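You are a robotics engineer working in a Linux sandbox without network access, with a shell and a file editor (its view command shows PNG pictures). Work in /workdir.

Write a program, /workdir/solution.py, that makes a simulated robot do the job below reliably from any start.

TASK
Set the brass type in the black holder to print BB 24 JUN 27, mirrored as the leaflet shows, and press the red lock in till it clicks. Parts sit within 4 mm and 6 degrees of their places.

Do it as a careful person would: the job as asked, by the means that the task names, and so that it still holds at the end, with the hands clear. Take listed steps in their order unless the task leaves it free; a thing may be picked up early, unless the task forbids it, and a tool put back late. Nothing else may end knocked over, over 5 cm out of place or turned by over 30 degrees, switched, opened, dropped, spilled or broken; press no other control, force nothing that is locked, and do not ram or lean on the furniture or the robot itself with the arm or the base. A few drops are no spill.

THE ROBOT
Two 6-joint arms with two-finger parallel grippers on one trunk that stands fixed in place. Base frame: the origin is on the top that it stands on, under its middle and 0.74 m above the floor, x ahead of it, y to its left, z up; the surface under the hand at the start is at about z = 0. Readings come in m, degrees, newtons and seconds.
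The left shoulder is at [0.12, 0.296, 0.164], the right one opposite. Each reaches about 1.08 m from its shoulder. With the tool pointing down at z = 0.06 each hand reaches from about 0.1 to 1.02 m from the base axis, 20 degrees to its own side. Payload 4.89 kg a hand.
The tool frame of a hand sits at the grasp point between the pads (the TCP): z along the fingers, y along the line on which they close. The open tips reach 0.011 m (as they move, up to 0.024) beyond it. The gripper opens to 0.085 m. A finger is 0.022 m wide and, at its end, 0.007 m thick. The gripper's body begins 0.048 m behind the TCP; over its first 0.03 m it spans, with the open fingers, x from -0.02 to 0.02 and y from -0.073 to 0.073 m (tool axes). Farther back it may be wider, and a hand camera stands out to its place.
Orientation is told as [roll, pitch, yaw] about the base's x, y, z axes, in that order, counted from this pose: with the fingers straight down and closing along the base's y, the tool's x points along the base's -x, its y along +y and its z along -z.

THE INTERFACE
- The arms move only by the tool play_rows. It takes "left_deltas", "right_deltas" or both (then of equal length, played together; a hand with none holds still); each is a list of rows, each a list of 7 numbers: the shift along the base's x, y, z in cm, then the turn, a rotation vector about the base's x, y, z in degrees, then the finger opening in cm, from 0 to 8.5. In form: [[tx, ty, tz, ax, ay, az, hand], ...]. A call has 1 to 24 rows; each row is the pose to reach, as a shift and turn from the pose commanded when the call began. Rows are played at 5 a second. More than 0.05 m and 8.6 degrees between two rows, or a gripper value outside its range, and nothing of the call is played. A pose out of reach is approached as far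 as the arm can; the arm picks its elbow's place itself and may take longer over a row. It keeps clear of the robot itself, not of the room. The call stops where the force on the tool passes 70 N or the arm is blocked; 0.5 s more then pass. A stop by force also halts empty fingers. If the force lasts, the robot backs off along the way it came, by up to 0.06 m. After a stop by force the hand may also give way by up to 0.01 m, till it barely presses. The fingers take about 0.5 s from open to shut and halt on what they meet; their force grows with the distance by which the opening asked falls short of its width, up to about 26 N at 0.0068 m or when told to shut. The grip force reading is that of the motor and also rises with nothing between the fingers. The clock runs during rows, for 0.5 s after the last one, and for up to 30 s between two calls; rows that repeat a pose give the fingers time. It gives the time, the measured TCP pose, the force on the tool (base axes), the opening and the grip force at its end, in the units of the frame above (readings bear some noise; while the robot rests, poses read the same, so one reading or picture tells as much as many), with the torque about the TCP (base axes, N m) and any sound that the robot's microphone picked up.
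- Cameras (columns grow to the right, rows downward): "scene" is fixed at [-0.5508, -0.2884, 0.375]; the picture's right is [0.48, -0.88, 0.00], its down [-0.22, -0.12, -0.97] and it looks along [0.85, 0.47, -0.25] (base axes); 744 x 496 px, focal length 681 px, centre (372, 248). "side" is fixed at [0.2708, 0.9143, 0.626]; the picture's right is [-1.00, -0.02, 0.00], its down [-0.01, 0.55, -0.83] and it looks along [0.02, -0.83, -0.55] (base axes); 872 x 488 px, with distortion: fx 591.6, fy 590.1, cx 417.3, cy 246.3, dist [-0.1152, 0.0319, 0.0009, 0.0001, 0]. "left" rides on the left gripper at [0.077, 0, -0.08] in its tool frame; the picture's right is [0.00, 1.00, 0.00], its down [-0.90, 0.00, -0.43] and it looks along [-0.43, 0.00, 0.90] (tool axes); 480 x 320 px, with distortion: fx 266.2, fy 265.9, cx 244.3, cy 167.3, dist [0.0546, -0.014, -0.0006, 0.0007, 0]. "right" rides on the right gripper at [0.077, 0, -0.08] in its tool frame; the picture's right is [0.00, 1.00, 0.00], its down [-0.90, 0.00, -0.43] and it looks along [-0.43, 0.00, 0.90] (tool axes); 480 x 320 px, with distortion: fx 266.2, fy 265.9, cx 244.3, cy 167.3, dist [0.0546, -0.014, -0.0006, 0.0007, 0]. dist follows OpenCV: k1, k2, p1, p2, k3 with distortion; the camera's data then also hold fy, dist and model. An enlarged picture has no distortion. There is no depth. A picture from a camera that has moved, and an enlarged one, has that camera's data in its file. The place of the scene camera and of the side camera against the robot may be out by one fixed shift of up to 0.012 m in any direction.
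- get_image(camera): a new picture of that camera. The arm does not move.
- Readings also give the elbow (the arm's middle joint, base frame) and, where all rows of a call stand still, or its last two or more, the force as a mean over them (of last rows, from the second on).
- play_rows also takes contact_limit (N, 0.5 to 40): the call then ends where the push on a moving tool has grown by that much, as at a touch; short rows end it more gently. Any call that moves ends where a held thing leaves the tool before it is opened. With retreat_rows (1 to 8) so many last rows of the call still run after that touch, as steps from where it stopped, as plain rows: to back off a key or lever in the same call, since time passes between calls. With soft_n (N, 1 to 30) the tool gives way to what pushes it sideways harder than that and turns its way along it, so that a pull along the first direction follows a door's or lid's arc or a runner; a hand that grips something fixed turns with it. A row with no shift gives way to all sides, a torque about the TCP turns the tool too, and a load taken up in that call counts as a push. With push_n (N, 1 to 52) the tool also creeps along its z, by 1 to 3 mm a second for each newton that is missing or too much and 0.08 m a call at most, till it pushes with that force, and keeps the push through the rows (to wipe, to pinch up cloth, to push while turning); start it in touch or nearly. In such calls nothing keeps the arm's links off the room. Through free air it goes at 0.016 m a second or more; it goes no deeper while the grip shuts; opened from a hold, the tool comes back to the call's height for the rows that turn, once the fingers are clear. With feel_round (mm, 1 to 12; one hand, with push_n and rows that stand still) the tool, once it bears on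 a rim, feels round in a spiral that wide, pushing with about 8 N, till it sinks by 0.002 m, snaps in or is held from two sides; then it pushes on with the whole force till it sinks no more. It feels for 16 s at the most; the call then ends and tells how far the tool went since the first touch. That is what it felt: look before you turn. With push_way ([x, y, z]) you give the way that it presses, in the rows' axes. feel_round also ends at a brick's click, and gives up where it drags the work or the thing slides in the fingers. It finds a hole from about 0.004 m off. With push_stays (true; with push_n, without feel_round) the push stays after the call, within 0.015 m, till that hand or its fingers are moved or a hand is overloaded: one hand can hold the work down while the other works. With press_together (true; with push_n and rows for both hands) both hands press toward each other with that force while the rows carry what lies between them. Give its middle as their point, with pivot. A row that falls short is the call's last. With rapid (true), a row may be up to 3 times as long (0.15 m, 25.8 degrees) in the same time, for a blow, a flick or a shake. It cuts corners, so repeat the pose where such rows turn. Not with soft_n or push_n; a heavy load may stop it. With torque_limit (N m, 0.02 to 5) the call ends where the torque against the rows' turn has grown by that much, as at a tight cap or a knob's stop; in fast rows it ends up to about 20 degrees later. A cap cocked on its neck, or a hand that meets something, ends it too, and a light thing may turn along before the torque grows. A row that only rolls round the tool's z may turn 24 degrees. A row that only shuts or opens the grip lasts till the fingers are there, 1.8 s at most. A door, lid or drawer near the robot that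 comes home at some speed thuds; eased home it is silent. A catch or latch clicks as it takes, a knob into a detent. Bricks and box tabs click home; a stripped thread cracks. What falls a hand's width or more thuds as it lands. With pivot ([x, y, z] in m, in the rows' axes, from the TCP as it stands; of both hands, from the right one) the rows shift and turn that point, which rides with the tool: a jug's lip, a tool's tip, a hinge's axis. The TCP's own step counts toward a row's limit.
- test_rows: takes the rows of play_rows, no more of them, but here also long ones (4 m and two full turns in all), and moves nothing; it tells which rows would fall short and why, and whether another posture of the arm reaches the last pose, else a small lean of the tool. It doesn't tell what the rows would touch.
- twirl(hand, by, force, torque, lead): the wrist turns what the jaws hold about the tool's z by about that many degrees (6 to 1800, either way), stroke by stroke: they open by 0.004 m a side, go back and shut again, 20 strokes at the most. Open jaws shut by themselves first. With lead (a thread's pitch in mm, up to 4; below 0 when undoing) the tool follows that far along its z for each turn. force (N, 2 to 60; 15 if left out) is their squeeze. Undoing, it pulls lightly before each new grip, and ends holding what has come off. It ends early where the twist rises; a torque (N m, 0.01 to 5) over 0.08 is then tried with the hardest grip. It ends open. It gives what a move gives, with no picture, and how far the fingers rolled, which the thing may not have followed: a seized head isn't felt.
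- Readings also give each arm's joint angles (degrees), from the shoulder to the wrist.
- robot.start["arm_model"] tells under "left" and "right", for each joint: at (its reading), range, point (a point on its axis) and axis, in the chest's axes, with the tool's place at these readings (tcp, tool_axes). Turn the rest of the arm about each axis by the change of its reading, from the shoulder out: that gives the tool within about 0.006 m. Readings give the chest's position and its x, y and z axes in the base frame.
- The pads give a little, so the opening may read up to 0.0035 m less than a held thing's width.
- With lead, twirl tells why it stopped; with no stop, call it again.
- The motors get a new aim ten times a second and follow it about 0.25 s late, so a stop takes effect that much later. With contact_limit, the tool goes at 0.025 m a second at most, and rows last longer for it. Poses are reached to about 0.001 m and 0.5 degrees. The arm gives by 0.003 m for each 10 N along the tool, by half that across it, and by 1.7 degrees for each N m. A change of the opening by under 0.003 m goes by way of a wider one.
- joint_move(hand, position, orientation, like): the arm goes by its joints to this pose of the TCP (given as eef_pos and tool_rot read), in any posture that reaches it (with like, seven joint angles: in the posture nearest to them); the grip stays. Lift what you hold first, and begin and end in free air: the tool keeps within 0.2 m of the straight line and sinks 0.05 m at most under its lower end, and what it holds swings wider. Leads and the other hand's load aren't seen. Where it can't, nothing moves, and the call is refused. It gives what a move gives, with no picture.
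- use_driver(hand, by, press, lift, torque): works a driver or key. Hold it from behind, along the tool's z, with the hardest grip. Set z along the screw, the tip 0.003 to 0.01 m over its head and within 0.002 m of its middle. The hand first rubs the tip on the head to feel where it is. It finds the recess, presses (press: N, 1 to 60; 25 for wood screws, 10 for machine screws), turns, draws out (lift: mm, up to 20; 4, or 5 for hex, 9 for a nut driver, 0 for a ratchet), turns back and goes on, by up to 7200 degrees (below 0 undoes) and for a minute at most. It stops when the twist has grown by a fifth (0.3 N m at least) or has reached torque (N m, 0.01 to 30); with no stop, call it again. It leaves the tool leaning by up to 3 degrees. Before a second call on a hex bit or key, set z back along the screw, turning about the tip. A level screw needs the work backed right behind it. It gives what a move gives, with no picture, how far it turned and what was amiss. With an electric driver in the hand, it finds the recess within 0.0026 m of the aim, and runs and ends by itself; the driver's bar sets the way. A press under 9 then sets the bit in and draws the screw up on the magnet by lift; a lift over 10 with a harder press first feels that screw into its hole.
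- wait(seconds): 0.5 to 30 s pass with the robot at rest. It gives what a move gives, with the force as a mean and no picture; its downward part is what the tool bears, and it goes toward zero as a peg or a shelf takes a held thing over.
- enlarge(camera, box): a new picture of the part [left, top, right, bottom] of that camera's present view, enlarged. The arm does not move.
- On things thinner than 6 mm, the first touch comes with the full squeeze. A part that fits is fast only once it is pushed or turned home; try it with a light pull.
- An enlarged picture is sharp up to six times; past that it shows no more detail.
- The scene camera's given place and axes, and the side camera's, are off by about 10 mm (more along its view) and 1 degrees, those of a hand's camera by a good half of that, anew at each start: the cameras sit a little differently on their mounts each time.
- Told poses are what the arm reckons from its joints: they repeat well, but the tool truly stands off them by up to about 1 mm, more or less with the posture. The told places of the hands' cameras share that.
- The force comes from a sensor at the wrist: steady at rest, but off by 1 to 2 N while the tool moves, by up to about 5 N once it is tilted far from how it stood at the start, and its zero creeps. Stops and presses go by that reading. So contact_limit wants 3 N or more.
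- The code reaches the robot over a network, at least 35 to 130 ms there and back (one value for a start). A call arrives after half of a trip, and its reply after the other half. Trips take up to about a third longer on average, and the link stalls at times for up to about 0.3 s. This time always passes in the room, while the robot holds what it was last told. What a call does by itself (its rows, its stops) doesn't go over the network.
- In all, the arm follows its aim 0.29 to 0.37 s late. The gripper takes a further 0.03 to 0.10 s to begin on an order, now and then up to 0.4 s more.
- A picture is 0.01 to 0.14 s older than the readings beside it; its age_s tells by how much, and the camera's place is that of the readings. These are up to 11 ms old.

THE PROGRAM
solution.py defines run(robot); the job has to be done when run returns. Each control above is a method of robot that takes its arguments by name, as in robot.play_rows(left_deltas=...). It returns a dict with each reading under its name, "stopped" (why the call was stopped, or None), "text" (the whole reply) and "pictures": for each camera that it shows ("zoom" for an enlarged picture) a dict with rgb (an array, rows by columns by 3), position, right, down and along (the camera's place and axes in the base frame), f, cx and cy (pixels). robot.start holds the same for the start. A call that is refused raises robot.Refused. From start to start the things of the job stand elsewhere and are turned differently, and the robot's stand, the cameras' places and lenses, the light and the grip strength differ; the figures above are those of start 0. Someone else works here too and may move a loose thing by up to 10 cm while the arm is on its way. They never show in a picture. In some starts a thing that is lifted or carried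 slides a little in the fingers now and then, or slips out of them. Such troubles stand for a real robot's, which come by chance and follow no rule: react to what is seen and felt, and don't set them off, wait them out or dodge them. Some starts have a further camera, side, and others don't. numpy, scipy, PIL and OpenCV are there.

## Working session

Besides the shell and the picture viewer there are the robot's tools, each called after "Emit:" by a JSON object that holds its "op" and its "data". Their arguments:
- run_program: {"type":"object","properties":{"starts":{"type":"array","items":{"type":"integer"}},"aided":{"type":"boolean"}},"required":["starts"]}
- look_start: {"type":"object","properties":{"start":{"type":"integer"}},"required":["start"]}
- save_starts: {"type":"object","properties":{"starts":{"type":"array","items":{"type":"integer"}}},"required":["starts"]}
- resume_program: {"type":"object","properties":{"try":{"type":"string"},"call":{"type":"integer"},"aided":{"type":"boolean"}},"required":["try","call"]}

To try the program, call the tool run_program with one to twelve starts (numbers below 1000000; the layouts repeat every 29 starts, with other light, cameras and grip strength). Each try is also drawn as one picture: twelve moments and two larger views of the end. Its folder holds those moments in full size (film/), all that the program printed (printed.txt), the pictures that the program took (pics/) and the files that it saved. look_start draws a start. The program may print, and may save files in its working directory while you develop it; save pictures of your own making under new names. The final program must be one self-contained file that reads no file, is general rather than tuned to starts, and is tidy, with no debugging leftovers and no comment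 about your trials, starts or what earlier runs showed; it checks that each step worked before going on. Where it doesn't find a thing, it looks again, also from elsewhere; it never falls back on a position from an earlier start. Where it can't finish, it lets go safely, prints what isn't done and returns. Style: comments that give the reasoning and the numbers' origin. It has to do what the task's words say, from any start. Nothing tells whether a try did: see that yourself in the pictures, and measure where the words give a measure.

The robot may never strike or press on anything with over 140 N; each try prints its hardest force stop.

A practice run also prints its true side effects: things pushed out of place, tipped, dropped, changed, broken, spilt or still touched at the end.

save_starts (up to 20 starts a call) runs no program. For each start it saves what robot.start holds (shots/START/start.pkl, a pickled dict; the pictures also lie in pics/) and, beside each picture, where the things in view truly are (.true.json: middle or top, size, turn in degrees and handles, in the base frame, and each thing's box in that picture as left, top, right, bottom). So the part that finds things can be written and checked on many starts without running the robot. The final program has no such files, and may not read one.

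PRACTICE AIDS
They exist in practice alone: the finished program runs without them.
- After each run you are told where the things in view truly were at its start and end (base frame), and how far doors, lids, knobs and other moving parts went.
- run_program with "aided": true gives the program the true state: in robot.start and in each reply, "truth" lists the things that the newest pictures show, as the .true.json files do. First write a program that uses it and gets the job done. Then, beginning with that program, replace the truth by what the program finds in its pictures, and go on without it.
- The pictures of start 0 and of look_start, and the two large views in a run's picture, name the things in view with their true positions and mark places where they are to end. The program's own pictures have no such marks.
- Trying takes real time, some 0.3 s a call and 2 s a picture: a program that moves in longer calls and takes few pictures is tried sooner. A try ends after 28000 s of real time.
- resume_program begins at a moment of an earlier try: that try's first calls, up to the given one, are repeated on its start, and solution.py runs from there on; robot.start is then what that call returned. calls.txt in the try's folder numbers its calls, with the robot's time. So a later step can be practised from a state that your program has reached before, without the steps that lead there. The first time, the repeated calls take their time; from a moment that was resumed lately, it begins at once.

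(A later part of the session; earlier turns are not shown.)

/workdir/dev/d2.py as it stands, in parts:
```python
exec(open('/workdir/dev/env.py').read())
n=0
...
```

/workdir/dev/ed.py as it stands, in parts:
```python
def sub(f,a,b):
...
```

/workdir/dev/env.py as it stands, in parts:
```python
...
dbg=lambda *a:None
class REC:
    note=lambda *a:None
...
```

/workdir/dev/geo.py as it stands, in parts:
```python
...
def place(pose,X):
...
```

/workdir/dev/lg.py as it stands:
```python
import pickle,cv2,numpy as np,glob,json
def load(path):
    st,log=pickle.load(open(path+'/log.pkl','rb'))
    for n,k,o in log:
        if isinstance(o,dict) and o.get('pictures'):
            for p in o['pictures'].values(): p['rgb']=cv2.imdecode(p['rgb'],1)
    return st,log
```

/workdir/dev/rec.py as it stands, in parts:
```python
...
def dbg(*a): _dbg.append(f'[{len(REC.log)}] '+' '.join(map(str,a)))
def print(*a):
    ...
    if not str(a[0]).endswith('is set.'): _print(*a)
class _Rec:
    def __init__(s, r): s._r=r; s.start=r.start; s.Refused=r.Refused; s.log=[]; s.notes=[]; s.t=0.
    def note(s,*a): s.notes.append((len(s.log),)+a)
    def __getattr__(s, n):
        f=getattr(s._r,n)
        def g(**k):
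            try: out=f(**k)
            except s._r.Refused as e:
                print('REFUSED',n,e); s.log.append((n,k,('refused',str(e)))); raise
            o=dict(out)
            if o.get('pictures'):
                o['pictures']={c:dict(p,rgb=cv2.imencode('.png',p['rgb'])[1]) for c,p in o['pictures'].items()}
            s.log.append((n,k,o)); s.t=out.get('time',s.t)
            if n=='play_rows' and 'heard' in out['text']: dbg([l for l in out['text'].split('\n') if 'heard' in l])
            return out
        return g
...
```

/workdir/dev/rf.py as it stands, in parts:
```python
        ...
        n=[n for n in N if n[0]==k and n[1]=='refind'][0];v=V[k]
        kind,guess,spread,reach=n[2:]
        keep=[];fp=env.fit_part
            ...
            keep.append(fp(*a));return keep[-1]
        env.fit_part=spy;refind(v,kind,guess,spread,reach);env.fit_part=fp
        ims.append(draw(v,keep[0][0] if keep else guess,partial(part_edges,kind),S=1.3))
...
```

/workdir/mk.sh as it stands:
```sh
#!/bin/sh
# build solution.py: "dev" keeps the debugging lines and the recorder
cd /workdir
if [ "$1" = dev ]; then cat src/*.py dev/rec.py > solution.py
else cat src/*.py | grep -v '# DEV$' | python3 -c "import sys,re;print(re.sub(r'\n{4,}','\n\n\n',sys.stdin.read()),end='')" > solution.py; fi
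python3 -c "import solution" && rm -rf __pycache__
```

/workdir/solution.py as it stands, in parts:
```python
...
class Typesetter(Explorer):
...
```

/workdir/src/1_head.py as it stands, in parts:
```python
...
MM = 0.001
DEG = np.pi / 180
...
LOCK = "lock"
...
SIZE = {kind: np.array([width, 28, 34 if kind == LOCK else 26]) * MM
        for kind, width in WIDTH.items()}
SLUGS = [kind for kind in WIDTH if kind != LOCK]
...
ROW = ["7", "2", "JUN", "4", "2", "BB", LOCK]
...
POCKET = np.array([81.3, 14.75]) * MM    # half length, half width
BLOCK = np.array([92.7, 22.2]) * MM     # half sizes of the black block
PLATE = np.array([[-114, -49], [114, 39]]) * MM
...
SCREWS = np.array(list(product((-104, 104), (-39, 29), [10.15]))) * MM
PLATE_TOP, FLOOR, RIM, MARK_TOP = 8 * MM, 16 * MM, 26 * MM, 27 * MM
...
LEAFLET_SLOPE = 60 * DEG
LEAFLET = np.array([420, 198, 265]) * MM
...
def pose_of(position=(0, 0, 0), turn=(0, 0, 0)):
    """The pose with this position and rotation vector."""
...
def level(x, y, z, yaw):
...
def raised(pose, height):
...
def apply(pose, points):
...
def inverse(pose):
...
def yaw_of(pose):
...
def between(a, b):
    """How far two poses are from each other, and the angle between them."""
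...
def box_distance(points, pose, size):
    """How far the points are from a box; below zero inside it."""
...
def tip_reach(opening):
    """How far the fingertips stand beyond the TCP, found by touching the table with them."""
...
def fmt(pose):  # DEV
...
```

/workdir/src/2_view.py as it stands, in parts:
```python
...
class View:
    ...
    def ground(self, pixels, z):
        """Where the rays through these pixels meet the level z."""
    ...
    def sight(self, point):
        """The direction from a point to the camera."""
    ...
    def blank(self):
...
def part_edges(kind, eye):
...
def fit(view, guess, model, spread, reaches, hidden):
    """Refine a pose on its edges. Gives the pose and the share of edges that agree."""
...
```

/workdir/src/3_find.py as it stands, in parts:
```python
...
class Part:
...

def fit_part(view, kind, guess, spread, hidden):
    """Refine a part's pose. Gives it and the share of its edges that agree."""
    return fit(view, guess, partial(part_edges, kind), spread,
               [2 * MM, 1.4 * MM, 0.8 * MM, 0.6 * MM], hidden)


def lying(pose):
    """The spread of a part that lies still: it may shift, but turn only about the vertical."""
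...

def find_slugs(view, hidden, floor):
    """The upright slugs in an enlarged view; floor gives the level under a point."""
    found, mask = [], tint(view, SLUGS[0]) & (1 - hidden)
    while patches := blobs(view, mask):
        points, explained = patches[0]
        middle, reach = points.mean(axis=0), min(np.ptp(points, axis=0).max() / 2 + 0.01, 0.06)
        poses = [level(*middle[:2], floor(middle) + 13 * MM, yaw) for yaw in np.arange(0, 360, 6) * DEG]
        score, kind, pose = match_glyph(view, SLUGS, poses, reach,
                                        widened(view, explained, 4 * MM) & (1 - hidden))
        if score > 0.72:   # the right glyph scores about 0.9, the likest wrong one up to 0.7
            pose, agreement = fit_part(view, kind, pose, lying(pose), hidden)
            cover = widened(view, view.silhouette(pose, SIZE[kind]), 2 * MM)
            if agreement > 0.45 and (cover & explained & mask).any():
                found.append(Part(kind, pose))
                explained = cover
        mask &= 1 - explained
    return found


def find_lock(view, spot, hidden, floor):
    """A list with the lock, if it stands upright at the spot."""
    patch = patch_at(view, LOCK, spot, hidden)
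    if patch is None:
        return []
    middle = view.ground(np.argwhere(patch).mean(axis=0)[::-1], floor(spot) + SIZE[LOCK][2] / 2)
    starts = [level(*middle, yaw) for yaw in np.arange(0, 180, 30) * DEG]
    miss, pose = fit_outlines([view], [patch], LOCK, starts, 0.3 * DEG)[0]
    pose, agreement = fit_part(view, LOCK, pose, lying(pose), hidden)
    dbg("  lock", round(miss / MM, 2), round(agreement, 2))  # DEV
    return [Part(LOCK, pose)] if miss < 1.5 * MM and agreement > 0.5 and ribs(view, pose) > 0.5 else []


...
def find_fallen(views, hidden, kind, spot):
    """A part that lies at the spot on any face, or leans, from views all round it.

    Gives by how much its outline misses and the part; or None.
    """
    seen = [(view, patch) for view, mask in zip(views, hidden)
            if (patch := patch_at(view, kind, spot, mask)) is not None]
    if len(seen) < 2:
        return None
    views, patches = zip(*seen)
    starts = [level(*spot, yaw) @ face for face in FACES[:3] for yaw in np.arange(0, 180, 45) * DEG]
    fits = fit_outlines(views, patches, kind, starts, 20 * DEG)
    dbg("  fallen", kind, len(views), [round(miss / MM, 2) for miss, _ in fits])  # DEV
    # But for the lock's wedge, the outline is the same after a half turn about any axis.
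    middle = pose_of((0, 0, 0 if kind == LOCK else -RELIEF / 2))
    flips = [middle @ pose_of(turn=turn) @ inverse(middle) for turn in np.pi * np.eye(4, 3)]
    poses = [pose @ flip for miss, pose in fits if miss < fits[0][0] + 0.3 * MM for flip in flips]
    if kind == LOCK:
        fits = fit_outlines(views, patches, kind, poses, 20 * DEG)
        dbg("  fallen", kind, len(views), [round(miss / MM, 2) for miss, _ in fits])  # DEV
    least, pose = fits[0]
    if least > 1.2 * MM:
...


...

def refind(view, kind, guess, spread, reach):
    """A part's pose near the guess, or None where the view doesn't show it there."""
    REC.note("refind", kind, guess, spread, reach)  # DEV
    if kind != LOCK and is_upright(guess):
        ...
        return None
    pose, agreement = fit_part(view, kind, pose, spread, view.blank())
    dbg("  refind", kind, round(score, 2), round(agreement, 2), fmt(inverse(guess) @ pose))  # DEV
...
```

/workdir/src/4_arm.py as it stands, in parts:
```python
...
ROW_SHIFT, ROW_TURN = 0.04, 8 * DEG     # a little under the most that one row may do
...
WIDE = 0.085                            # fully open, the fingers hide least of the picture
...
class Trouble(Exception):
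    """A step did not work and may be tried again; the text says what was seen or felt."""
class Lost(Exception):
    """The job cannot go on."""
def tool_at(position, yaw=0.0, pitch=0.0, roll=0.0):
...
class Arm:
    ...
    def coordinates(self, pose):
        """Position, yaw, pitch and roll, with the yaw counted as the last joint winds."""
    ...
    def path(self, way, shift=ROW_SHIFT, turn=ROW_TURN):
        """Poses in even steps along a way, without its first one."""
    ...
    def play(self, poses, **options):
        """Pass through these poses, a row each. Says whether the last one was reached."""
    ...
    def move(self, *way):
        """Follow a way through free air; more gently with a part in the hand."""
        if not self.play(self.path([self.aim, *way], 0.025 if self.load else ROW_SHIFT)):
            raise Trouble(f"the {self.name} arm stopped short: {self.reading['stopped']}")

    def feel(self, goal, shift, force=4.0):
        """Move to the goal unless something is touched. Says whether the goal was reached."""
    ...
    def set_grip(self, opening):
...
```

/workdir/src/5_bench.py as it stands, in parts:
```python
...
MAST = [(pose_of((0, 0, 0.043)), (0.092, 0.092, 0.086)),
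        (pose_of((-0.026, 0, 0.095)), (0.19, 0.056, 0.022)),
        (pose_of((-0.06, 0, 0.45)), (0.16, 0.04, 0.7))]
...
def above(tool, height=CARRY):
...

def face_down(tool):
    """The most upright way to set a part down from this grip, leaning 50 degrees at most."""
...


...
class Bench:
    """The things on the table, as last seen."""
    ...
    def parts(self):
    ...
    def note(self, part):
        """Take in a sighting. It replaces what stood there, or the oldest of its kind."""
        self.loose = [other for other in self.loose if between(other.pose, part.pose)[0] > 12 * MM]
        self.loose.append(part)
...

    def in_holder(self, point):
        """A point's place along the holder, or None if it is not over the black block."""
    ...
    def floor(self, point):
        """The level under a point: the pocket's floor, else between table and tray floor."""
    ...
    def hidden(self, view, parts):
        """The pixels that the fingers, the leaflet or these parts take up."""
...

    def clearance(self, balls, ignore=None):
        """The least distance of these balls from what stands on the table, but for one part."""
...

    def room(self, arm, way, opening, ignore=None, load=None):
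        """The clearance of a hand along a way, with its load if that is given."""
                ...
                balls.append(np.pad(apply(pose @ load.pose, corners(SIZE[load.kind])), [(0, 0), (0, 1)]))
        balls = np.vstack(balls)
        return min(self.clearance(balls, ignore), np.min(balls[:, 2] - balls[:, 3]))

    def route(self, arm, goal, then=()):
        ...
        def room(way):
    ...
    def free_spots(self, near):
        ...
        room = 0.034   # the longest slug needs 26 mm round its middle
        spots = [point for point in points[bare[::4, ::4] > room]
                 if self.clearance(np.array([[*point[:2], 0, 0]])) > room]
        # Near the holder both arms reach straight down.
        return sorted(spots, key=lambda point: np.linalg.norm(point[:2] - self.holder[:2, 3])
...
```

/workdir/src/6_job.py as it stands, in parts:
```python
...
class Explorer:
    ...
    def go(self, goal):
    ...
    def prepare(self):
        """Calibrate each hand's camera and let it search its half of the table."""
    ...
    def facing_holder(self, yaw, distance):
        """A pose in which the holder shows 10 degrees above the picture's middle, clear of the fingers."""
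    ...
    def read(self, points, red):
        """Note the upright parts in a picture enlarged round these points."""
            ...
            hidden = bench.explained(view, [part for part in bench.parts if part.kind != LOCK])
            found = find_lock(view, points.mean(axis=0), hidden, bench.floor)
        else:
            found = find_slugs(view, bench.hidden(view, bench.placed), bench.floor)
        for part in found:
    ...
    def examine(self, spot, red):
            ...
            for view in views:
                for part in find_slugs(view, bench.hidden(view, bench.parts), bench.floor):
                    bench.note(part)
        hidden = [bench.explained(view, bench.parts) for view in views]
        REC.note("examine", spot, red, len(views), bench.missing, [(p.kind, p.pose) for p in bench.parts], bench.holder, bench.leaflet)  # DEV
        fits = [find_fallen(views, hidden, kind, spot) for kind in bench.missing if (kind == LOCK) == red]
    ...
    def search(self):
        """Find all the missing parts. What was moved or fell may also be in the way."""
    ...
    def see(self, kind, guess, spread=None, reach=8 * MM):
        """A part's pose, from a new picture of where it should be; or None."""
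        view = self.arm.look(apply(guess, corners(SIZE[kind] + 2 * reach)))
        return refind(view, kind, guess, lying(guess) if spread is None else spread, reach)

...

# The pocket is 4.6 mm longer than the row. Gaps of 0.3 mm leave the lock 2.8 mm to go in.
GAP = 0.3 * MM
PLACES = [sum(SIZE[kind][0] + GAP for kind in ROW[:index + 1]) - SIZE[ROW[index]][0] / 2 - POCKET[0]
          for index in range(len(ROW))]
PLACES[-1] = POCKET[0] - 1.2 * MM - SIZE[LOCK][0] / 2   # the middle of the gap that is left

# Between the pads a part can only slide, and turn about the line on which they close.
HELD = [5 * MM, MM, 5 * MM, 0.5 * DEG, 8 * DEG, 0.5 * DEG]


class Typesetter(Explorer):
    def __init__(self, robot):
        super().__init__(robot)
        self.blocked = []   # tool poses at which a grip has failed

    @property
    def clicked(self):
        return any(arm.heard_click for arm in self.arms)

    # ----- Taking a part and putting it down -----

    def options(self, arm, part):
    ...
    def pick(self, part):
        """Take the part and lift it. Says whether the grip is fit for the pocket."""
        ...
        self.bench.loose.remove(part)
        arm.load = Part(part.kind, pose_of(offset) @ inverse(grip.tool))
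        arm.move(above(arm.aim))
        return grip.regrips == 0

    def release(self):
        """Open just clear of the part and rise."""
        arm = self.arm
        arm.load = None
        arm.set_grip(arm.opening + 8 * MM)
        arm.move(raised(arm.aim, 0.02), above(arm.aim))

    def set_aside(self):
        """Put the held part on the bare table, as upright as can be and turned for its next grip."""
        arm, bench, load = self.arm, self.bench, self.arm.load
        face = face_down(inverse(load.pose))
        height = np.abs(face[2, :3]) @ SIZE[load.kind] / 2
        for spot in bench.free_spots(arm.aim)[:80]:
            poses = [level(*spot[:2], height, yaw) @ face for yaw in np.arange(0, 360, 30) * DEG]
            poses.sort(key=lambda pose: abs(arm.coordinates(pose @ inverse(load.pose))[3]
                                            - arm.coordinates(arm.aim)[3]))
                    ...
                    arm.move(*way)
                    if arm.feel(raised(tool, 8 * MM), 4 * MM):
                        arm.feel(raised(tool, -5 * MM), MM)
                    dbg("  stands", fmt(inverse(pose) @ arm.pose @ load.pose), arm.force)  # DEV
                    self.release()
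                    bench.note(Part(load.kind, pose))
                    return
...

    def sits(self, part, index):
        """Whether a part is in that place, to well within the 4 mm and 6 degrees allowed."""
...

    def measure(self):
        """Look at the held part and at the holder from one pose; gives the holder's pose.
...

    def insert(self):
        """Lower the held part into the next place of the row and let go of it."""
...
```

```bash
cd /workdir; for s in 1 3 5; do echo "== $s"; grep -n "heard" runs/023_start$s/dev.txt; n=$(grep heard runs/023_start$s/dev.txt | head -1 | sed 's/\[\([0-9]*\)\].*/\1/'); python3 dev/calls.py runs/023_start$s $((n-3)) $((n+3)) | cut -c1-200; done; grep -h -E "down|slid|  at " runs/023_start[135]/dev.txt | cut -c1-110; python3 -c "
import json;d=json.load(open('/workdir/shots/0/pics/000_side.true.json'));print(json.dumps(d)[:900])"
```

```text
== 1
112:[233] ['heard: snap']
230 play r 1 [-0.0, 0.1, 0.0, -1.5, -0.2, 0.3, 0.0] {} -> [0.2739, -0.1196, 0.0955] [0.3, -1.6, -89.6] 0.028 [-0.1, 0.2, 0.0] t 289.4  
231 play r 5 [0.0, -0.0, -1.9, 0.0, 0.0, 0.0, 0.0] {'contact_limit': 4.0} -> [0.2744, -0.1198, 0.076] [0.3, -1.6, -89.5] 0.028 [-0.2, 0.2, 0.2] t 291.1  
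232 play r 13 [0.0, -0.0, -1.5, 0.0, 0.0, -0.0, 0.0] {'contact_limit': 4.0} -> [0.2749, -0.1202, 0.0622] [0.3, -1.6, -89.5] 0.028 [-0.5, -0.7, 3.8] t 294.5  
233 play r 4 [0.0, 0.0, -0.4, 0.0, -0.0, 0.0, 0.0] {'contact_limit': 10} -> [0.2748, -0.1217, 0.0612] [0.0, -0.8, -89.5] 0.028 [0.5, -2.0, 1.2] t 296.1 stopped in row 4 (right hand): the force on the 
234 play r 4 [0.0, 0.0, 0.0, 0.0, 0.0, -0.0, 3.6] {} -> [0.2748, -0.122, 0.0612] [0.0, -0.6, -89.5] 0.0357 [0.0, 0.1, 0.1] t 298.7  
235 play r 2 [0.0, 0.0, 3.4, 0.0, -0.0, 0.0, 3.6] {} -> [0.2743, -0.12, 0.0946] [0.2, -1.7, -89.5] 0.0357 [0.2, 0.2, -0.1] t 299.8  
236 enlarge right [175.0, 138.0, 307.0, 226.0]
== 3
139:[339] ['heard: snap']
336 play r 1 [-0.1, 0.0, 0.0, 0.5, -0.2, -0.4, 0.0] {} -> [0.3257, 0.0269, 0.0947] [-0.3, -0.7, 89.6] 0.028 [-0.5, 0.3, 0.3] t 327.5  
337 play r 5 [-0.0, 0.0, -1.9, -0.0, 0.0, 0.0, 0.0] {'contact_limit': 4.0} -> [0.3259, 0.0269, 0.0761] [-0.3, -0.7, 89.7] 0.028 [-0.1, 0.3, 0.4] t 329.1  
338 play r 13 [-0.0, 0.0, -1.5, -0.0, 0.0, -0.0, 0.0] {'contact_limit': 4.0} -> [0.3252, 0.0272, 0.0621] [-0.3, -0.7, 89.7] 0.028 [-0.7, 0.2, 3.4] t 332.4  
339 play r 5 [0.0, 0.0, -0.4, -0.0, 0.0, -0.0, 0.0] {'contact_limit': 10} -> [0.3253, 0.0282, 0.0612] [-0.2, -0.2, 89.7] 0.028 [0.2, 1.6, 1.0] t 334.2 stopped in row 5 (right hand): the force on the t
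340 play r 4 [0.0, 0.0, 0.0, 0.0, -0.0, 0.0, 3.6] {} -> [0.325, 0.0265, 0.0612] [-0.5, -0.5, 89.7] 0.0356 [0.1, 0.1, 0.3] t 335.9  
341 play r 2 [0.0, 0.0, 3.4, -0.0, 0.0, -0.0, 3.6] {} -> [0.3252, 0.0268, 0.0949] [-0.6, -0.5, 89.7] 0.0356 [0.0, -0.1, 0.0] t 337.0  
342 enlarge right [194.0, 144.0, 329.0, 234.0]
== 5
124:[245] ['heard: snap']
242 play r 1 [0.0, 0.3, 0.0, -1.1, -0.2, 0.1, 0.0] {} -> [0.3247, -0.0188, 0.0947] [0.1, -1.0, -89.7] 0.0281 [0.3, 0.0, -0.2] t 275.0  
243 play r 5 [0.0, 0.0, -1.9, -0.0, -0.0, -0.0, 0.0] {'contact_limit': 4.0} -> [0.3252, -0.0189, 0.0755] [0.0, -1.0, -89.7] 0.0281 [1.0, -0.3, 0.4] t 276.7  
244 play r 13 [-0.0, 0.0, -1.5, -0.0, -0.0, -0.0, 0.0] {'contact_limit': 4.0} -> [0.325, -0.0191, 0.0621] [0.0, -1.0, -89.7] 0.0281 [-0.3, -1.5, 3.1] t 280.0  
245 play r 5 [0.0, 0.0, -0.4, 0.0, 0.0, 0.0, 0.0] {'contact_limit': 10} -> [0.3248, -0.0203, 0.0612] [0.1, -0.8, -89.7] 0.0281 [0.1, -6.2, 2.1] t 281.6 stopped in row 5 (right hand): the force on the 
246 play r 4 [0.0, 0.0, 0.0, 0.0, -0.0, 0.0, 3.6] {} -> [0.3248, -0.0206, 0.0611] [0.1, -0.7, -89.7] 0.0359 [0.0, 0.0, 0.4] t 283.8  
247 play r 2 [0.0, 0.0, 3.4, 0.0, -0.0, 0.0, 3.6] {} -> [0.3246, -0.0184, 0.095] [0.2, -1.2, -89.7] 0.0359 [0.7, 0.4, 0.6] t 284.9  
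248 enlarge right [168.0, 144.0, 310.0, 238.0]
[97]   down ([1.86, 0.27, 0.23], [-0.04, 0.19, 0.1]) [0.1 0.1 0.9] True
[98]   slid ([1.09, 0.31, 0.41], [0.06, -0.11, 0.2]) [ 1.2 -4.   0.6] False
[101]   at ([1.62, 0.21, 1.38], [0.0, 0.15, 0.09]) 108.6
[118]   down ([2.08, -0.35, 0.36], [0.07, 0.25, 0.01]) [0.2 0.  1.2] True
[119]   slid ([0.52, 0.4, 0.46], [0.17, 0.15, 0.01]) [-0.1 -0.2  0.5] False
[122]   at ([-0.07, 0.71, 1.28], [0.03, -0.23, -0.06]) 136.8
[139]   down ([1.93, 0.11, -0.95], [-0.19, 0.15, -0.17]) [-0.3 -0.1  1. ] False
[140]   slid ([0.5, -0.07, -0.96], [0.31, -0.25, -0.17]) [ 1.2 -0.6  0.6] False
[143]   at ([-0.44, 0.36, 0.27], [-0.12, 0.54, -0.03]) 171.1
[161]   down ([2.09, 0.17, -1.07], [0.15, -0.25, 0.16]) [0.1 0.3 2.2] False
[162]   slid ([0.05, 0.11, -0.94], [0.25, 0.05, 0.16]) [-0.2 -0.9  2.7] False
[165]   at ([1.69, 0.6, 1.52], [0.11, 0.36, -0.04]) 204.7
[180]   down ([2.44, 0.36, -0.28], [0.08, -0.02, -0.21]) [-0.1 -0.3  0.1] True
[181]   slid ([0.14, -0.04, -0.18], [0.08, -0.02, -0.21]) [ 0.3 -1.1 -0.2] False
[184]   at ([1.47, 0.01, 1.13], [-0.13, 0.14, -0.68]) 232.0
[201]   down ([2.31, 0.16, 1.24], [-0.13, -0.27, -0.21]) [-0.1  0.2 -1.9] True
[202]   slid ([0.54, -0.35, 1.14], [0.07, 0.13, -0.21]) [ 0.  -0.8 -0.3] False
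[205]   at ([-0.28, 0.2, 0.98], [0.02, 0.12, 0.01]) 261.6
[232]   down ([0.08, 0.36, -0.45], [0.08, -0.1, 0.06]) [-0.5 -0.7  3.8] False
[236]   at ([0.08, 0.43, 0.47], [0.01, 0.45, 0.39]) 299.8
[97]   down ([2.01, 0.55, 0.83], [0.02, 0.04, 0.15]) [-0.4 -0.2  0.7] True
[98]   slid ([1.15, 0.01, 1.12], [-0.07, -0.26, 0.05]) [-0.3 -4.8  0.2] False
[101]   at ([1.23, -0.87, 1.57], [-0.09, 0.02, 0.15]) 95.3
[117]   down ([2.14, 0.17, 10.5], [0.0, -0.44, -0.14]) [-0.2 -0.8 -1.1] True
[124]   down ([2.14, 0.4, 10.21], [-0.0, 0.11, -0.1]) [-0.7  0.  -1. ] True
[131]   down ([1.82, -0.39, 1.12], [0.05, 0.02, -0.03]) [0.  0.1 0.2] True
[132]   slid ([0.52, -0.2, 0.92], [0.05, 0.02, 0.07]) [-0.6 -1.   0.1] False
[135]   at ([0.12, -0.82, 1.5], [0.03, -0.2, -0.09]) 134.2
[150]   down ([2.04, -0.2, -0.15], [-0.15, 0.05, 0.25]) [-0.5 -0.3 -2.7] True
[151]   slid ([0.72, 0.03, 0.15], [-0.05, -0.15, 0.15]) [-1.6 -4.5 -1.4] False
[154]   at ([0.26, -0.17, 0.63], [0.06, 0.78, 0.09]) 162.4
[213]   down ([1.84, 0.19, 0.97], [0.04, 0.04, 0.15]) [-0.8  0.   0.2] True
[214]   slid ([1.03, -0.41, 0.87], [0.03, -0.16, 0.15]) [-1.4 -3.7 -0.9] False
[217]   at ([1.17, -0.12, 1.16], [-0.03, 0.19, -0.2]) 210.3
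[232]   down ([1.96, 0.33, 9.55], [-0.16, 0.25, 0.08]) [-0.7 -0.1 -1.3] True
[239]   down ([2.63, 0.45, 9.53], [-0.24, -0.01, 0.13]) [-1.5 -0.2  0.1] True
[246]   down ([1.59, 0.03, 0.15], [0.14, -0.19, 0.03]) [-0.1  0.   0.1] True
[247]   slid ([0.29, -0.32, 0.15], [0.04, -0.19, 0.03]) [-0.7 -1.3 -0.2] False
[250]   at ([0.81, -0.53, 1.24], [-0.01, -0.1, -0.41]) 247.5
[309]   down ([1.76, 0.11, -0.06], [0.05, 0.27, 0.04]) [-0.6  0.2  0.3] True
[310]   slid ([0.24, -0.15, 0.04], [0.15, 0.07, 0.04]) [ 0.5 -1.5 -0.5] False
[313]   at ([-0.07, -1.13, 0.53], [0.1, 0.42, -0.02]) 303.9
[338]   down ([-0.16, 0.06, -0.55], [0.09, 0.19, 0.09]) [-0.7  0.2  3.4] False
[342]   at ([0.91, -0.46, 0.94], [0.01, 0.01, -0.1]) 337.0
[96]   down ([2.44, 0.14, 0.64], [0.07, 0.06, -0.17]) [-0.1  0.   0. ] True
[97]   slid ([0.43, 0.19, 0.93], [-0.03, -0.14, -0.17]) [-1.4 -3.3  0.1] False
[100]   at ([0.07, 0.17, 0.94], [-0.08, -0.15, -0.51]) 98.0
[115]   down ([2.11, 0.35, 9.57], [-0.07, -0.05, 0.3]) [-0.5  0.2 -0.2] True
[122]   down ([2.58, 0.72, 9.78], [0.22, -0.15, -0.02]) [-1.   0.1  0.2] True
[129]   down ([1.28, -0.1, 0.33], [0.1, 0.19, 0.1]) [-1.1 -0.8  1.2] True
[130]   slid ([0.76, 0.05, 0.01], [-0.01, -0.21, 0.1]) [-1.4 -4.  -0.1] False
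[133]   at ([1.02, -0.54, 0.98], [-0.14, 0.05, -1.02]) 135.9
[150]   down ([2.0, -0.17, 0.48], [-0.26, 0.05, -0.15]) [ 0.4  0.4 -1.8] True
[151]   slid ([0.31, 0.34, 0.58], [-0.26, 0.05, -0.15]) [-0.4 -1.3 -0.9] False
[154]   at ([0.44, 0.39, -0.44], [0.0, 0.37, -0.12]) 166.3
[169]   down ([2.03, 0.21, -1.2], [-0.09, -0.3, 0.04]) [0.5 0.  1. ] True
[170]   slid ([0.0, -0.08, -1.07], [-0.08, 0.2, 0.04]) [ 0.5 -0.9  0.4] False
[173]   at ([1.97, -0.1, 1.36], [-0.13, 0.54, -0.06]) 193.1
[189]   down ([1.72, 0.04, 1.29], [-0.25, -0.0, -0.26]) [0.1 0.1 1.7] True
[190]   slid ([-0.08, -0.01, 1.29], [-0.15, -0.0, -0.26]) [-0.2 -1.5  0.2] False
[193]   at ([-0.49, -0.31, 1.3], [0.04, -0.28, -0.16]) 219.6
[208]   down ([1.9, 0.28, 9.22], [-0.05, 0.01, -0.14]) [-0.2  0.6 -2.1] True
[215]   down ([1.84, 0.24, 0.03], [-0.07, -0.11, -0.18]) [ 0.2 -0.2 -1.1] True
[216]   slid ([0.34, -0.06, -0.47], [-0.07, -0.11, -0.18]) [ 0.  -1.  -0.8] False
[219]   at ([1.14, -0.25, 0.8], [-0.04, 0.36, -0.16]) 252.1
[244]   down ([0.41, -0.04, -0.65], [-0.22, 0.07, 0.05]) [-0.3 -1.5  3.1] False
[248]   at ([-0.18, -0.19, 0.91], [0.06, -0.08, 0.05]) 284.9
{"time_s": 0.0, "things": [{"name": "figure seven type slug", "centre": [0.443, 0.42, 0.013], "size": [0.016, 0.028, 0.026], "yaw": -11.0, "tilt": 0, "foot_top_z": [0.0, 0.026], "box": [287, 398, 308, 427]}, {"name": "figure two type slug", "centre": [0.393, 0.058, 0.013], "size": [0.016, 0.028, 0.026], "yaw": 21.0, "tilt": 0, "foot_top_z": [0.0, 0.026], "box": [355, 246, 369, 267]}, {"name": "june type slug", "centre": [0.161, -0.105, 0.013], "size": [0.044, 0.028, 0.026], "yaw": 28.0, "tilt": 0, "foot_top_z": [0.0, 0.026], "box": [470, 202, 497, 223]}, {"name": "figure four type slug", "centre": [0.066, 0.122, 0.013], "size": [0.016, 0.028, 0.026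], "yaw": 112.0, "tilt": 0, "foot_top_z": [0.0, 0.026]}, {"name": "figure two type slug", "centre": [0.219, 0.083, 0.013], "size": [0.016, 0.028, 0.026], "yaw": -107.0, "tilt": 0, "foot_top_z": [0.0, 0.026], "box": [449, 256, 468, 275]}, {"name
```

```bash
cd /workdir; python3 dev/calls.py runs/023_start5 110 116 | cut -c1-220; sed -n 113,118p runs/023_start5/calls.txt; cat > dev/exp3.py <<'E'
def _exp(robot):
    j=Typesetter(robot)
    a=[a for a in j.arms if a.opening<.03][0];a.grip=0
    def show(r): print(r['time'],r[a.name+'_eef_pos'],r[a.name+'_tool_rot'],r[a.name+'_wrist_force'],r['stopped'],[l for l in r['text'].split('\n') if not re.match('left|right|chest|time',l)])
    show(robot.start)
    z=[0,0,0,0,0,0,0]
    show(robot.play_rows(**{a.name+'_deltas':[z]*3},push_n=8,feel_round=2))
    show(robot.play_rows(**{a.name+'_deltas':[z]*3}))
    show(robot.play_rows(**{a.name+'_deltas':[[0,0,.2,0,0,0,0]]*3}))
_run=_exp
E
./mk.sh dev; cat dev/exp3.py >> solution.py
```

```text
110 play l 12 [12.0, 9.4, 0.0, 0.1, -0.0, 84.8, 0.0] {} -> [0.3262, 0.102, 0.0946] [0.1, 0.2, 90.0] 0.0281 [-0.7, -0.5, -0.7] t 112.9  
111 enlarge left [148.0, 174.0, 336.0, 300.0]
112 enlarge left [77.0, 0.0, 435.0, 239.0]
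113 play l 1 [-0.1, -0.0, 0.0, 0.5, -0.4, -0.3, 0.0] {} -> [0.3253, 0.102, 0.0949] [-0.3, -0.5, 89.9] 0.0281 [-0.9, -0.4, -0.9] t 114.0  
114 play l 7 [-0.0, -0.0, -2.8, -0.0, -0.0, -0.0, 0.0] {'contact_limit': 4.0} -> [0.3256, 0.1016, 0.0673] [-0.3, -0.4, 89.9] 0.0281 [-0.5, 0.0, -0.6] t 116.1  
115 play l 13 [-0.0, -0.0, -1.5, 0.0, -0.0, -0.0, 0.0] {'contact_limit': 4.0} -> [0.3256, 0.1015, 0.0638] [-0.3, -0.4, 89.9] 0.0281 [-0.5, 0.2, -0.2] t 117.7 stopped in row 5 (left hand): the force on the tool changed by
116 test_rows every row is in reach
113 114.0 s play_rows
114 116.1 s play_rows
115 117.7 s play_rows
116 117.8 s test_rows
117 119.1 s play_rows
118 119.2 s enlarge
```

Emit:
{"op": "resume_program", "data": {"try": "023_start5", "call": 115}}

```text
start 5: the program ran to its end; ended at 126 s after 5 calls; force stops 0; side effects: dc two a is still touched; picture: runs/024_start5/film.png
truly, at the start (base frame, m): figure seven type slug middle [0.149, -0.048, 0.013], turned -86.0 degrees; figure two type slug middle [0.209, 0.01, 0.013], turned -175.0 degrees; june type slug middle [0.165, -0.182, 0.013], turned 135.0 degrees; figure four type slug middle [0.437, 0.077, 0.013], turned 153.0 degrees; figure two type slug middle [0.434, -0.029, 0.013], turned 80.0 degrees; best before type slug middle [0.445, -0.175, 0.013], turned 133.0 degrees; type lock middle [0.14, 0.072, 0.017], turned 63.0 degrees; leaflet middle [0.602, 0.068, 0.133], turned -97.0 degrees; january type slug middle [0.36, -0.265, 0.018], turned -87.0 degrees; word tray middle [0.325, -0.22, 0.006], turned -90.0 degrees; figure three type slug middle [0.36, 0.32, 0.018], turned -92.0 degrees; july type slug middle [0.29, -0.175, 0.018], turned -88.0 degrees; figure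 tray middle [0.325, 0.32, 0.006], turned -90.0 degrees
truly, at the end (base frame, m): figure seven type slug middle [0.325, 0.122, 0.029], turned -90.0 degrees; figure two type slug middle [0.325, 0.104, 0.031], turned -89.0 degrees; june type slug middle [0.165, -0.182, 0.013], turned 135.0 degrees; figure four type slug middle [0.437, 0.077, 0.013], turned 153.0 degrees; figure two type slug middle [0.434, -0.029, 0.013], turned 80.0 degrees; best before type slug middle [0.445, -0.175, 0.013], turned 133.0 degrees; type lock middle [0.14, 0.072, 0.017], turned 63.0 degrees; figure three type slug middle [0.36, 0.32, 0.018], turned -92.0 degrees; figure tray middle [0.325, 0.32, 0.006], turned -90.0 degrees; leaflet middle [0.602, 0.068, 0.133], turned -97.0 degrees; july type slug middle [0.29, -0.175, 0.018], turned -88.0 degrees; word tray middle [0.325, -0.22, 0.006], turned -90.0 degrees; january type slug middle [0.36, -0.265, 0.018], turned -87.0 degrees
117.7 [0.326, 0.1013, 0.0638] [-0.3, -0.4, 89.9] [-0.5, 0.2, -0.2] stopped in row 5 (left hand): the force on the tool changed by as much as was asked; the commanded pose now lies on the row's line, as far along as the tool got ["stopped in row 5 (left hand): the force on the tool changed by as much as was asked; the commanded pose now lies on the row's line, as far along as the tool got"]
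123.6 [0.3244, 0.1009, 0.0545] [-1.4, -0.3, 91.5] [0.9, 0.3, 0.9] stopped in row 3 (left hand): it sank and bears again, or is held from two sides; the commanded pose is now the measured one ['the left tool went since the first touch: [-0.0011, -0.0004, 0.0003]', 'stopped in row 3 (left hand): it sank and bears again, or is held from two sides; the commanded pose is now the measured one']
124.9 [0.3244, 0.1009, 0.0545] [-1.4, -0.3, 91.5] [0.6, 0.3, 0.4] None []
126.2 [0.3245, 0.101, 0.0565] [-1.4, -0.3, 91.5] [-0.3, -0.1, -1.0] None []
calls 3 cpu 0.0 time 126.2
```

```bash
cd /workdir; python3 - <<'E'
import sys;sys.path.insert(0,'dev')
from ed import sub
F='src/3_find.py'
sub(F,'''def fit_part(view, kind, guess, spread, hidden):
    """Refine a part's pose. Gives it and the share of its edges that agree."""
    return fit(view, guess, partial(part_edges, kind), spread,
               [2 * MM, 1.4 * MM, 0.8 * MM, 0.6 * MM], hidden)
''','''def fit_part(view, kind, guess, spread, hidden, bench):
    """Refine a part's pose. Gives it and the share of its edges in sight that agree."""
    def model(eye):
        edges = part_edges(kind, eye)
        return edges[bench.in_sight(view, guess, edges[:, :3])]

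    return fit(view, guess, model, spread, [2 * MM, 1.4 * MM, 0.8 * MM, 0.6 * MM], hidden)
''')
sub(F,'''def find_slugs(view, hidden, floor):
    """The upright slugs in an enlarged view; floor gives the level under a point."""''','''def find_slugs(view, hidden, bench):
    """The upright slugs in an enlarged view."""''')
sub(F,'''        poses = [level(*middle[:2], floor(middle) + 13 * MM, yaw) for yaw in np.arange(0, 360, 6) * DEG]
''','''        height = bench.floor(middle) + SIZE[SLUGS[0]][2] / 2
        poses = [level(*middle[:2], height, yaw) for yaw in np.arange(0, 360, 6) * DEG]
''')
sub(F,"fit_part(view, kind, pose, lying(pose), hidden)","fit_part(view, kind, pose, lying(pose), hidden, bench)")
sub(F,"def find_lock(view, spot, hidden, floor):","def find_lock(view, spot, hidden, bench):")
sub(F,'''    middle = view.ground(np.argwhere(patch).mean(axis=0)[::-1], floor(spot) + SIZE[LOCK][2] / 2)
''','''    height = bench.floor(spot) + SIZE[LOCK][2] / 2
    middle = view.ground(np.argwhere(patch).mean(axis=0)[::-1], height)
''')
sub(F,"fit_part(view, LOCK, pose, lying(pose), hidden)","fit_part(view, LOCK, pose, lying(pose), hidden, bench)")
sub(F,"def refind(view, kind, guess, spread, reach):","def refind(view, kind, guess, spread, reach, bench):")
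sub(F,'REC.note("refind", kind, guess, spread, reach)','REC.note("refind", kind, guess, spread, reach, snapshot(bench))')
sub(F,"fit_part(view, kind, pose, spread, view.blank())","fit_part(view, kind, pose, spread, view.blank(), bench)")

F='src/5_bench.py'
s=open(F).read()
a=s.index('    def clearance(self, balls');b=s.index('    def room(self')
s=s[:a]+'''    def distances(self, points, parts):
        """How far each point is from the leaflet, the mast, the holder and these parts."""
        # The leaflet and the mast are known to some 4 mm, the rest to a millimetre.
        x, y, z = np.moveaxis(apply(inverse(self.leaflet), points), -1, 0)
        front = z * np.cos(LEAFLET_SLOPE) - y * np.sin(LEAFLET_SLOPE)
        leaflet = np.max([front, np.abs(x) - LEAFLET[0] / 2, y - LEAFLET[1], z - LEAFLET[2]], axis=0)
        gaps = [leaflet - 4 * MM] + [box_distance(points, *box) - 4 * MM for box in MAST]
        block = box_distance(points, self.holder, (*2 * BLOCK, 2 * MARK_TOP))
        pocket = box_distance(points, raised(self.holder, FLOOR + 0.1), (*2 * POCKET, 0.2))
        plate = self.holder @ pose_of((*PLATE.mean(axis=0), 0))
        gaps += [np.maximum(block, -pocket),
                 box_distance(points, plate, (*np.ptp(PLATE, axis=0), 2 * SCREWS[0, 2]))]
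        return np.min(gaps + [box_distance(points, part.pose, SIZE[part.kind]) for part in parts], axis=0)

    def in_sight(self, view, pose, points):
        """Which of these points on a part have nothing else in front of them."""
        others = [part for part in self.parts if not same_place(part.pose, pose)]
        ray = np.arange(3, 45, 2)[:, None] * MM * view.sight(pose[:3, 3])
        return self.distances(apply(pose, points)[:, None] + ray, others).min(axis=1) > 0

'''+s[b:]
open(F,'w').write(s)
sub(F,'''        balls = np.vstack(balls)
        return min(self.clearance(balls, ignore), np.min(balls[:, 2] - balls[:, 3]))
''','''        points, radii = np.vstack(balls)[:, :3], np.vstack(balls)[:, 3]
        others = [part for part in self.parts if part is not ignore]
        return np.min(np.minimum(self.distances(points, others), points[:, 2]) - radii)
''')
sub(F,'''        spots = [point for point in points[bare[::4, ::4] > room]
                 if self.clearance(np.array([[*point[:2], 0, 0]])) > room]
''','''        spots = points[np.minimum(bare[::4, ::4], self.distances(points, self.parts)) > room]
''')
sub(F,"if between(other.pose, part.pose)[0] > 12 * MM]","if not same_place(other.pose, part.pose)]")
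sub(F,'''def face_down(tool):''','''def same_place(a, b):
    """Whether two sightings are of one part: the middles of two are 16 mm apart or more."""
    return between(a, b)[0] < 12 * MM


def face_down(tool):''')

F='src/4_arm.py'
sub(F,'''        if not self.play(self.path([self.aim, *way], 0.025 if self.load else ROW_SHIFT)):
            raise Trouble(f"the {self.name} arm stopped short: {self.reading['stopped']}")
''','''        shift = 0.025 if self.load else ROW_SHIFT
        if self.play(self.path([self.aim, *way], shift)):
            return
        # After a press, the first move ends off by as much as the arm had given way.
        near = not self.reading["stopped"] and between(self.aim, way[-1])[0] < 0.02
        if not (near and self.play(self.path([self.aim, way[-1]], shift))):
            raise Trouble(f"the {self.name} arm stopped short ({self.reading['stopped']})")
''')

F='src/6_job.py'
sub(F,"hidden, bench.floor)","hidden, bench)")
sub(F,"bench.hidden(view, bench.placed), bench.floor)","bench.hidden(view, bench.placed), bench)")
sub(F,"bench.hidden(view, bench.parts), bench.floor)","bench.hidden(view, bench.parts), bench)")
sub(F,"else spread, reach)","else spread, reach, self.bench)")
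sub(F,'''REC.note("examine", spot, red, len(views), bench.missing, [(p.kind, p.pose) for p in bench.parts], bench.holder, bench.leaflet)''','''REC.note("examine", spot, red, len(views), snapshot(bench))''')
s=open(F).read()
a=s.index('# The pocket is 4.6 mm longer');b=s.index('    # ----- Taking a part')
s=s[:a]+'''# The pocket is 4.6 mm longer than the row. Gaps of 0.3 mm leave the lock 2.8 mm to go in.
GAP = 0.3 * MM
PLACES = [sum(SIZE[kind][0] + GAP for kind in ROW[:index + 1]) - SIZE[ROW[index]][0] / 2 - POCKET[0]
          for index in range(len(ROW))]
PLACES[-1] = POCKET[0] - 0.8 * MM - SIZE[LOCK][0] / 2   # its catch holds it near the end wall

# Between the pads a part can only slide, and turn about the line on which they close.
HELD = [5 * MM, MM, 5 * MM, 0.5 * DEG, 8 * DEG, 0.5 * DEG]
# One view tells height badly, so a set part is taken to be on the floor. If it stood
# on the rim, it would then seem over 5 mm out of place.
SEATED = [4 * MM, 4 * MM, 0.3 * MM, 0.3 * DEG, 0.3 * DEG, 5 * DEG]


class Typesetter(Explorer):
    def __init__(self, robot):
        super().__init__(robot)
        self.blocked = []      # tool poses at which a grip has failed
        self.taken_at = None   # the tool pose at which the held part was taken
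        self.locked = False

'''+s[b:]
a=s.index('    def release(self):');b=s.index('    def set_aside(self):')
s=s[:a]+'''    def release(self):
        """Open just clear of the part and rise."""
        arm = self.arm
        arm.load = None
        arm.set_grip(arm.opening + 8 * MM)
        arm.move(raised(arm.aim, 0.02), above(arm.aim))

    def put_down(self, tool):
        """From above this tool pose, lower the held part till it stands, and let go."""
        if self.arm.feel(raised(tool, 8 * MM), 4 * MM):
            self.arm.feel(raised(tool, -5 * MM), MM)
        dbg("  stands", fmt(inverse(tool) @ self.arm.pose), self.arm.force)  # DEV
        self.release()

'''+s[b:]
s=s.replace('''                    if arm.feel(raised(tool, 8 * MM), 4 * MM):
                        arm.feel(raised(tool, -5 * MM), MM)
                    dbg("  stands", fmt(inverse(pose) @ arm.pose @ load.pose), arm.force)  # DEV
                    self.release()
''','''                    self.put_down(tool)
''').replace('''        arm.load = Part(part.kind, pose_of(offset) @ inverse(grip.tool))
''','''        arm.load, self.taken_at = Part(part.kind, pose_of(offset) @ inverse(grip.tool)), arm.aim
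''')
a=s.index('    def sits(self');b=s.index('    def measure(self)')
s=s[:a]+'''    def check_place(self):
        """Look at the row's next place, and count its part as set if it sits there."""
        bench, index = self.bench, len(self.bench.placed)
        kind, seat = ROW[index], self.seat(index, bench.holder)
        pose = self.see(kind, seat, SEATED)
        if pose is None:
            return False
        dbg("  at", kind, fmt(inverse(seat) @ pose), REC.t)  # DEV
        bench.note(Part(kind, pose))
        shift, turn = between(seat, pose)
        if shift > 3.2 * MM or turn > 4.5 * DEG:   # well within the 4 mm and 6 degrees allowed
            return False
        bench.placed.append(bench.loose.pop())
        return True

    def check_row(self):
        """Look over the row. From the first part that is out of place on, it counts as loose."""
        bench = self.bench
        self.arm.set_grip(WIDE)
        self.go(self.facing_holder(yaw_of(bench.holder) + np.pi / 2, 0.22))
        bench.loose, bench.placed = bench.parts, []
        for _ in ROW if self.locked else ROW[:-1]:
            if not self.check_place():
                break

'''+s[b:]
a=s.index('    def insert(self):')
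s=s[:a]+'''    def lower(self, seat):
        """Lower the held part into the pocket. Says whether it reached the floor.

        The pocket is only 1.5 mm wider than a part. One that touches the rim is lifted
        and tried a little to each side, so that nothing is dragged.
        """
        arm, load = self.arm, self.arm.load
        # A slug goes in 2 mm clear of the one before. The lock has to ride in on its wedge.
        lead, force = (0, 8) if load.kind == LOCK else (2 * MM, 4)
        for across in np.array([0, -0.7, 0.7, -1.4, 1.4]) * MM:
            entry = seat @ pose_of((lead, across, 0)) @ inverse(load.pose)
            if across == 0:
                arm.move(above(entry))
            if not arm.feel(raised(entry, RIM - FLOOR + 3 * MM), 4 * MM):
                return False
            arm.feel(raised(entry, -2 * MM), 1.2 * MM, force)
            dbg("  down", fmt(inverse(seat) @ arm.pose @ load.pose), arm.force, bool(arm.reading["stopped"]))  # DEV
            if (arm.pose - entry)[2, 3] < 5 * MM:   # on the rim it would be 10 mm
                return True
        return False

    def insert(self):
        """Set the held part into the next place of the row."""
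        arm, bench, load, index = self.arm, self.bench, self.arm.load, len(self.bench.placed)
        arm.heard_click = False
        for _ in range(2):
            self.go(above(self.seat(index, bench.holder) @ inverse(load.pose)))
            seat = self.seat(index, self.measure())
            home = seat @ inverse(load.pose)
            if bench.room(arm, [above(home), home], arm.opening, *bench.placed[-1:]) < 0:
                raise Trouble(f"{load.kind} has slid too far in the fingers")
            if self.lower(seat):
                break
        else:
            raise Trouble(f"{load.kind} does not go into the pocket")
        if load.kind != LOCK:   # slide it along the floor, up to the one before
            arm.feel(raised(home, (arm.aim - home)[2, 3]), 0.8 * MM, force=6)
            dbg("  slid", fmt(inverse(seat) @ arm.pose @ load.pose), arm.force, bool(arm.reading["stopped"]))  # DEV
        self.release()
        if load.kind == LOCK:
            self.press_lock(seat)
        elif not self.check_place():
            raise Trouble(f"{load.kind} does not sit in its place")

    def press_lock(self, seat):
        """Press on the lock with the shut fingertips, harder step by step, till it clicks."""
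        arm = self.arm
        top = apply(seat, (0, 0, SIZE[LOCK][2] / 2 + tip_reach(0)))
        tool = tool_at(top, arm.coordinates(arm.aim)[3])
        if not arm.heard_click:
            arm.set_grip(0.0)
            arm.move(above(tool))
            arm.feel(raised(tool, 5 * MM), 3 * MM)
        for force in (12, 22, 32, 40):
            if not arm.heard_click:   # the arm gives by 0.3 mm a newton
                arm.feel(raised(tool, -3 * MM - 0.4 * MM * force), MM, force)
                dbg("  press", force, fmt(inverse(tool) @ arm.pose), arm.force, bool(arm.reading["stopped"]))  # DEV
        self.locked = arm.heard_click
        arm.move(above(tool))
        if not self.locked:
            raise Trouble("the lock did not click")

    # ----- The whole -----

    def come_clear(self):
        """After trouble: rise with an empty hand; what it still holds is put on the table."""
        arm = self.arm
        if not arm.load and arm.grip == 0:
            arm.set_grip(arm.opening + 8 * MM)
        arm.move(above(arm.aim))
        if arm.load:
            self.set_aside()

    def strays(self):
        """The loose parts in the holder, from its plain end to its marks."""
        along = {part: self.bench.in_holder(part.pose[:3, 3]) for part in self.bench.loose}
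        return sorted((part for part in along if along[part] is not None), key=along.get)

    def advance(self):
        """Move one part: out of the holder, into a better pose, or into its place."""
        bench = self.bench
        if len(bench.placed) == len(ROW) - 1:   # once locked, nothing can be put right
            self.check_row()
        kind, strays = ROW[len(bench.placed)], self.strays()
        if strays:   # the holder is cleared from the open end, where the fingers have room
            part = strays[-1]
        else:
            part = min((part for part in bench.loose if part.kind == kind),
                       key=lambda part: between(part.pose, self.arm.aim)[0])
        if self.pick(part) and part.kind == kind and not self.strays():
            self.insert()
        else:
            self.set_aside()

    def set_row(self):
        bench, troubled = self.bench, False
        for _ in range(60):   # a row takes seven steps, and a fallen part up to five more
            try:
                if troubled:
                    self.come_clear()
                if self.locked:
                    return self.check_row()
                if bench.missing:
                    self.search()
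                    if bench.placed or self.strays():   # what fell may have struck the row
                        self.check_row()
                troubled = False
                self.advance()
            except Trouble as trouble:
                print(f"Trying again: {trouble}.")
                troubled = True
        raise Lost("too many steps have failed")

    def withdraw(self):
        """Put back what is still held, and take the hand away."""
        arm = self.arm
        if arm.load:
            self.go(above(self.taken_at))
            self.put_down(self.taken_at)
        self.come_clear()
        if arm.holder is not None:
            self.go(arm.parking)

    def report(self):
        unset = ROW[len(self.bench.placed):]
        if not unset:
            print("The holder prints BB 24 JUN 27 and the lock has clicked.")
        elif self.locked:
            print(f"Not done: the lock has clicked, but {unset[0]} is not seen in its place.")
        else:
            print(f"Not done: still to be set are {', '.join(unset)}.")


def run(robot):
    typesetter = Typesetter(robot)
    failures = (Lost, Trouble, robot.Refused)
    try:
        typesetter.prepare()
        typesetter.set_row()
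    except failures as reason:
        print(f"Giving up: {reason}.")
    try:
        typesetter.withdraw()
    except failures as reason:
        print(f"The hand could not withdraw: {reason}.")
    typesetter.report()
'''
open(F,'w').write(s)
sub('dev/rec.py',"class _Rec:","def snapshot(b): return b.holder,b.leaflet,[(p.kind,p.pose) for p in b.loose],[(p.kind,p.pose) for p in b.placed]\nclass _Rec:")
sub('dev/env.py',"class REC:","""snapshot=lambda b:None
def unsnap(s):
    b=Bench();b.holder,b.leaflet=s[:2];b.loose=[Part(*p) for p in s[2]];b.placed=[Part(*p) for p in s[3]];return b
class REC:""")
sub('dev/rf.py',"kind,guess,spread,reach=n[2:]","kind,guess,spread,reach,sn=n[2:]")
sub('dev/rf.py',"refind(v,kind,guess,spread,reach)","refind(v,kind,guess,spread,reach,unsnap(sn))")
sub('src/3_find.py',"[round(miss / MM, 2) for miss, _ in fits])  # DEV\n    # But","[round(float(miss) / MM, 2) for miss, _ in fits[:5]])  # DEV\n    # But")
sub('src/3_find.py',"[round(miss / MM, 2) for miss, _ in fits])","[round(float(miss) / MM, 2) for miss, _ in fits[:5]])")
E
./mk.sh dev
```

```text
(no output)
```

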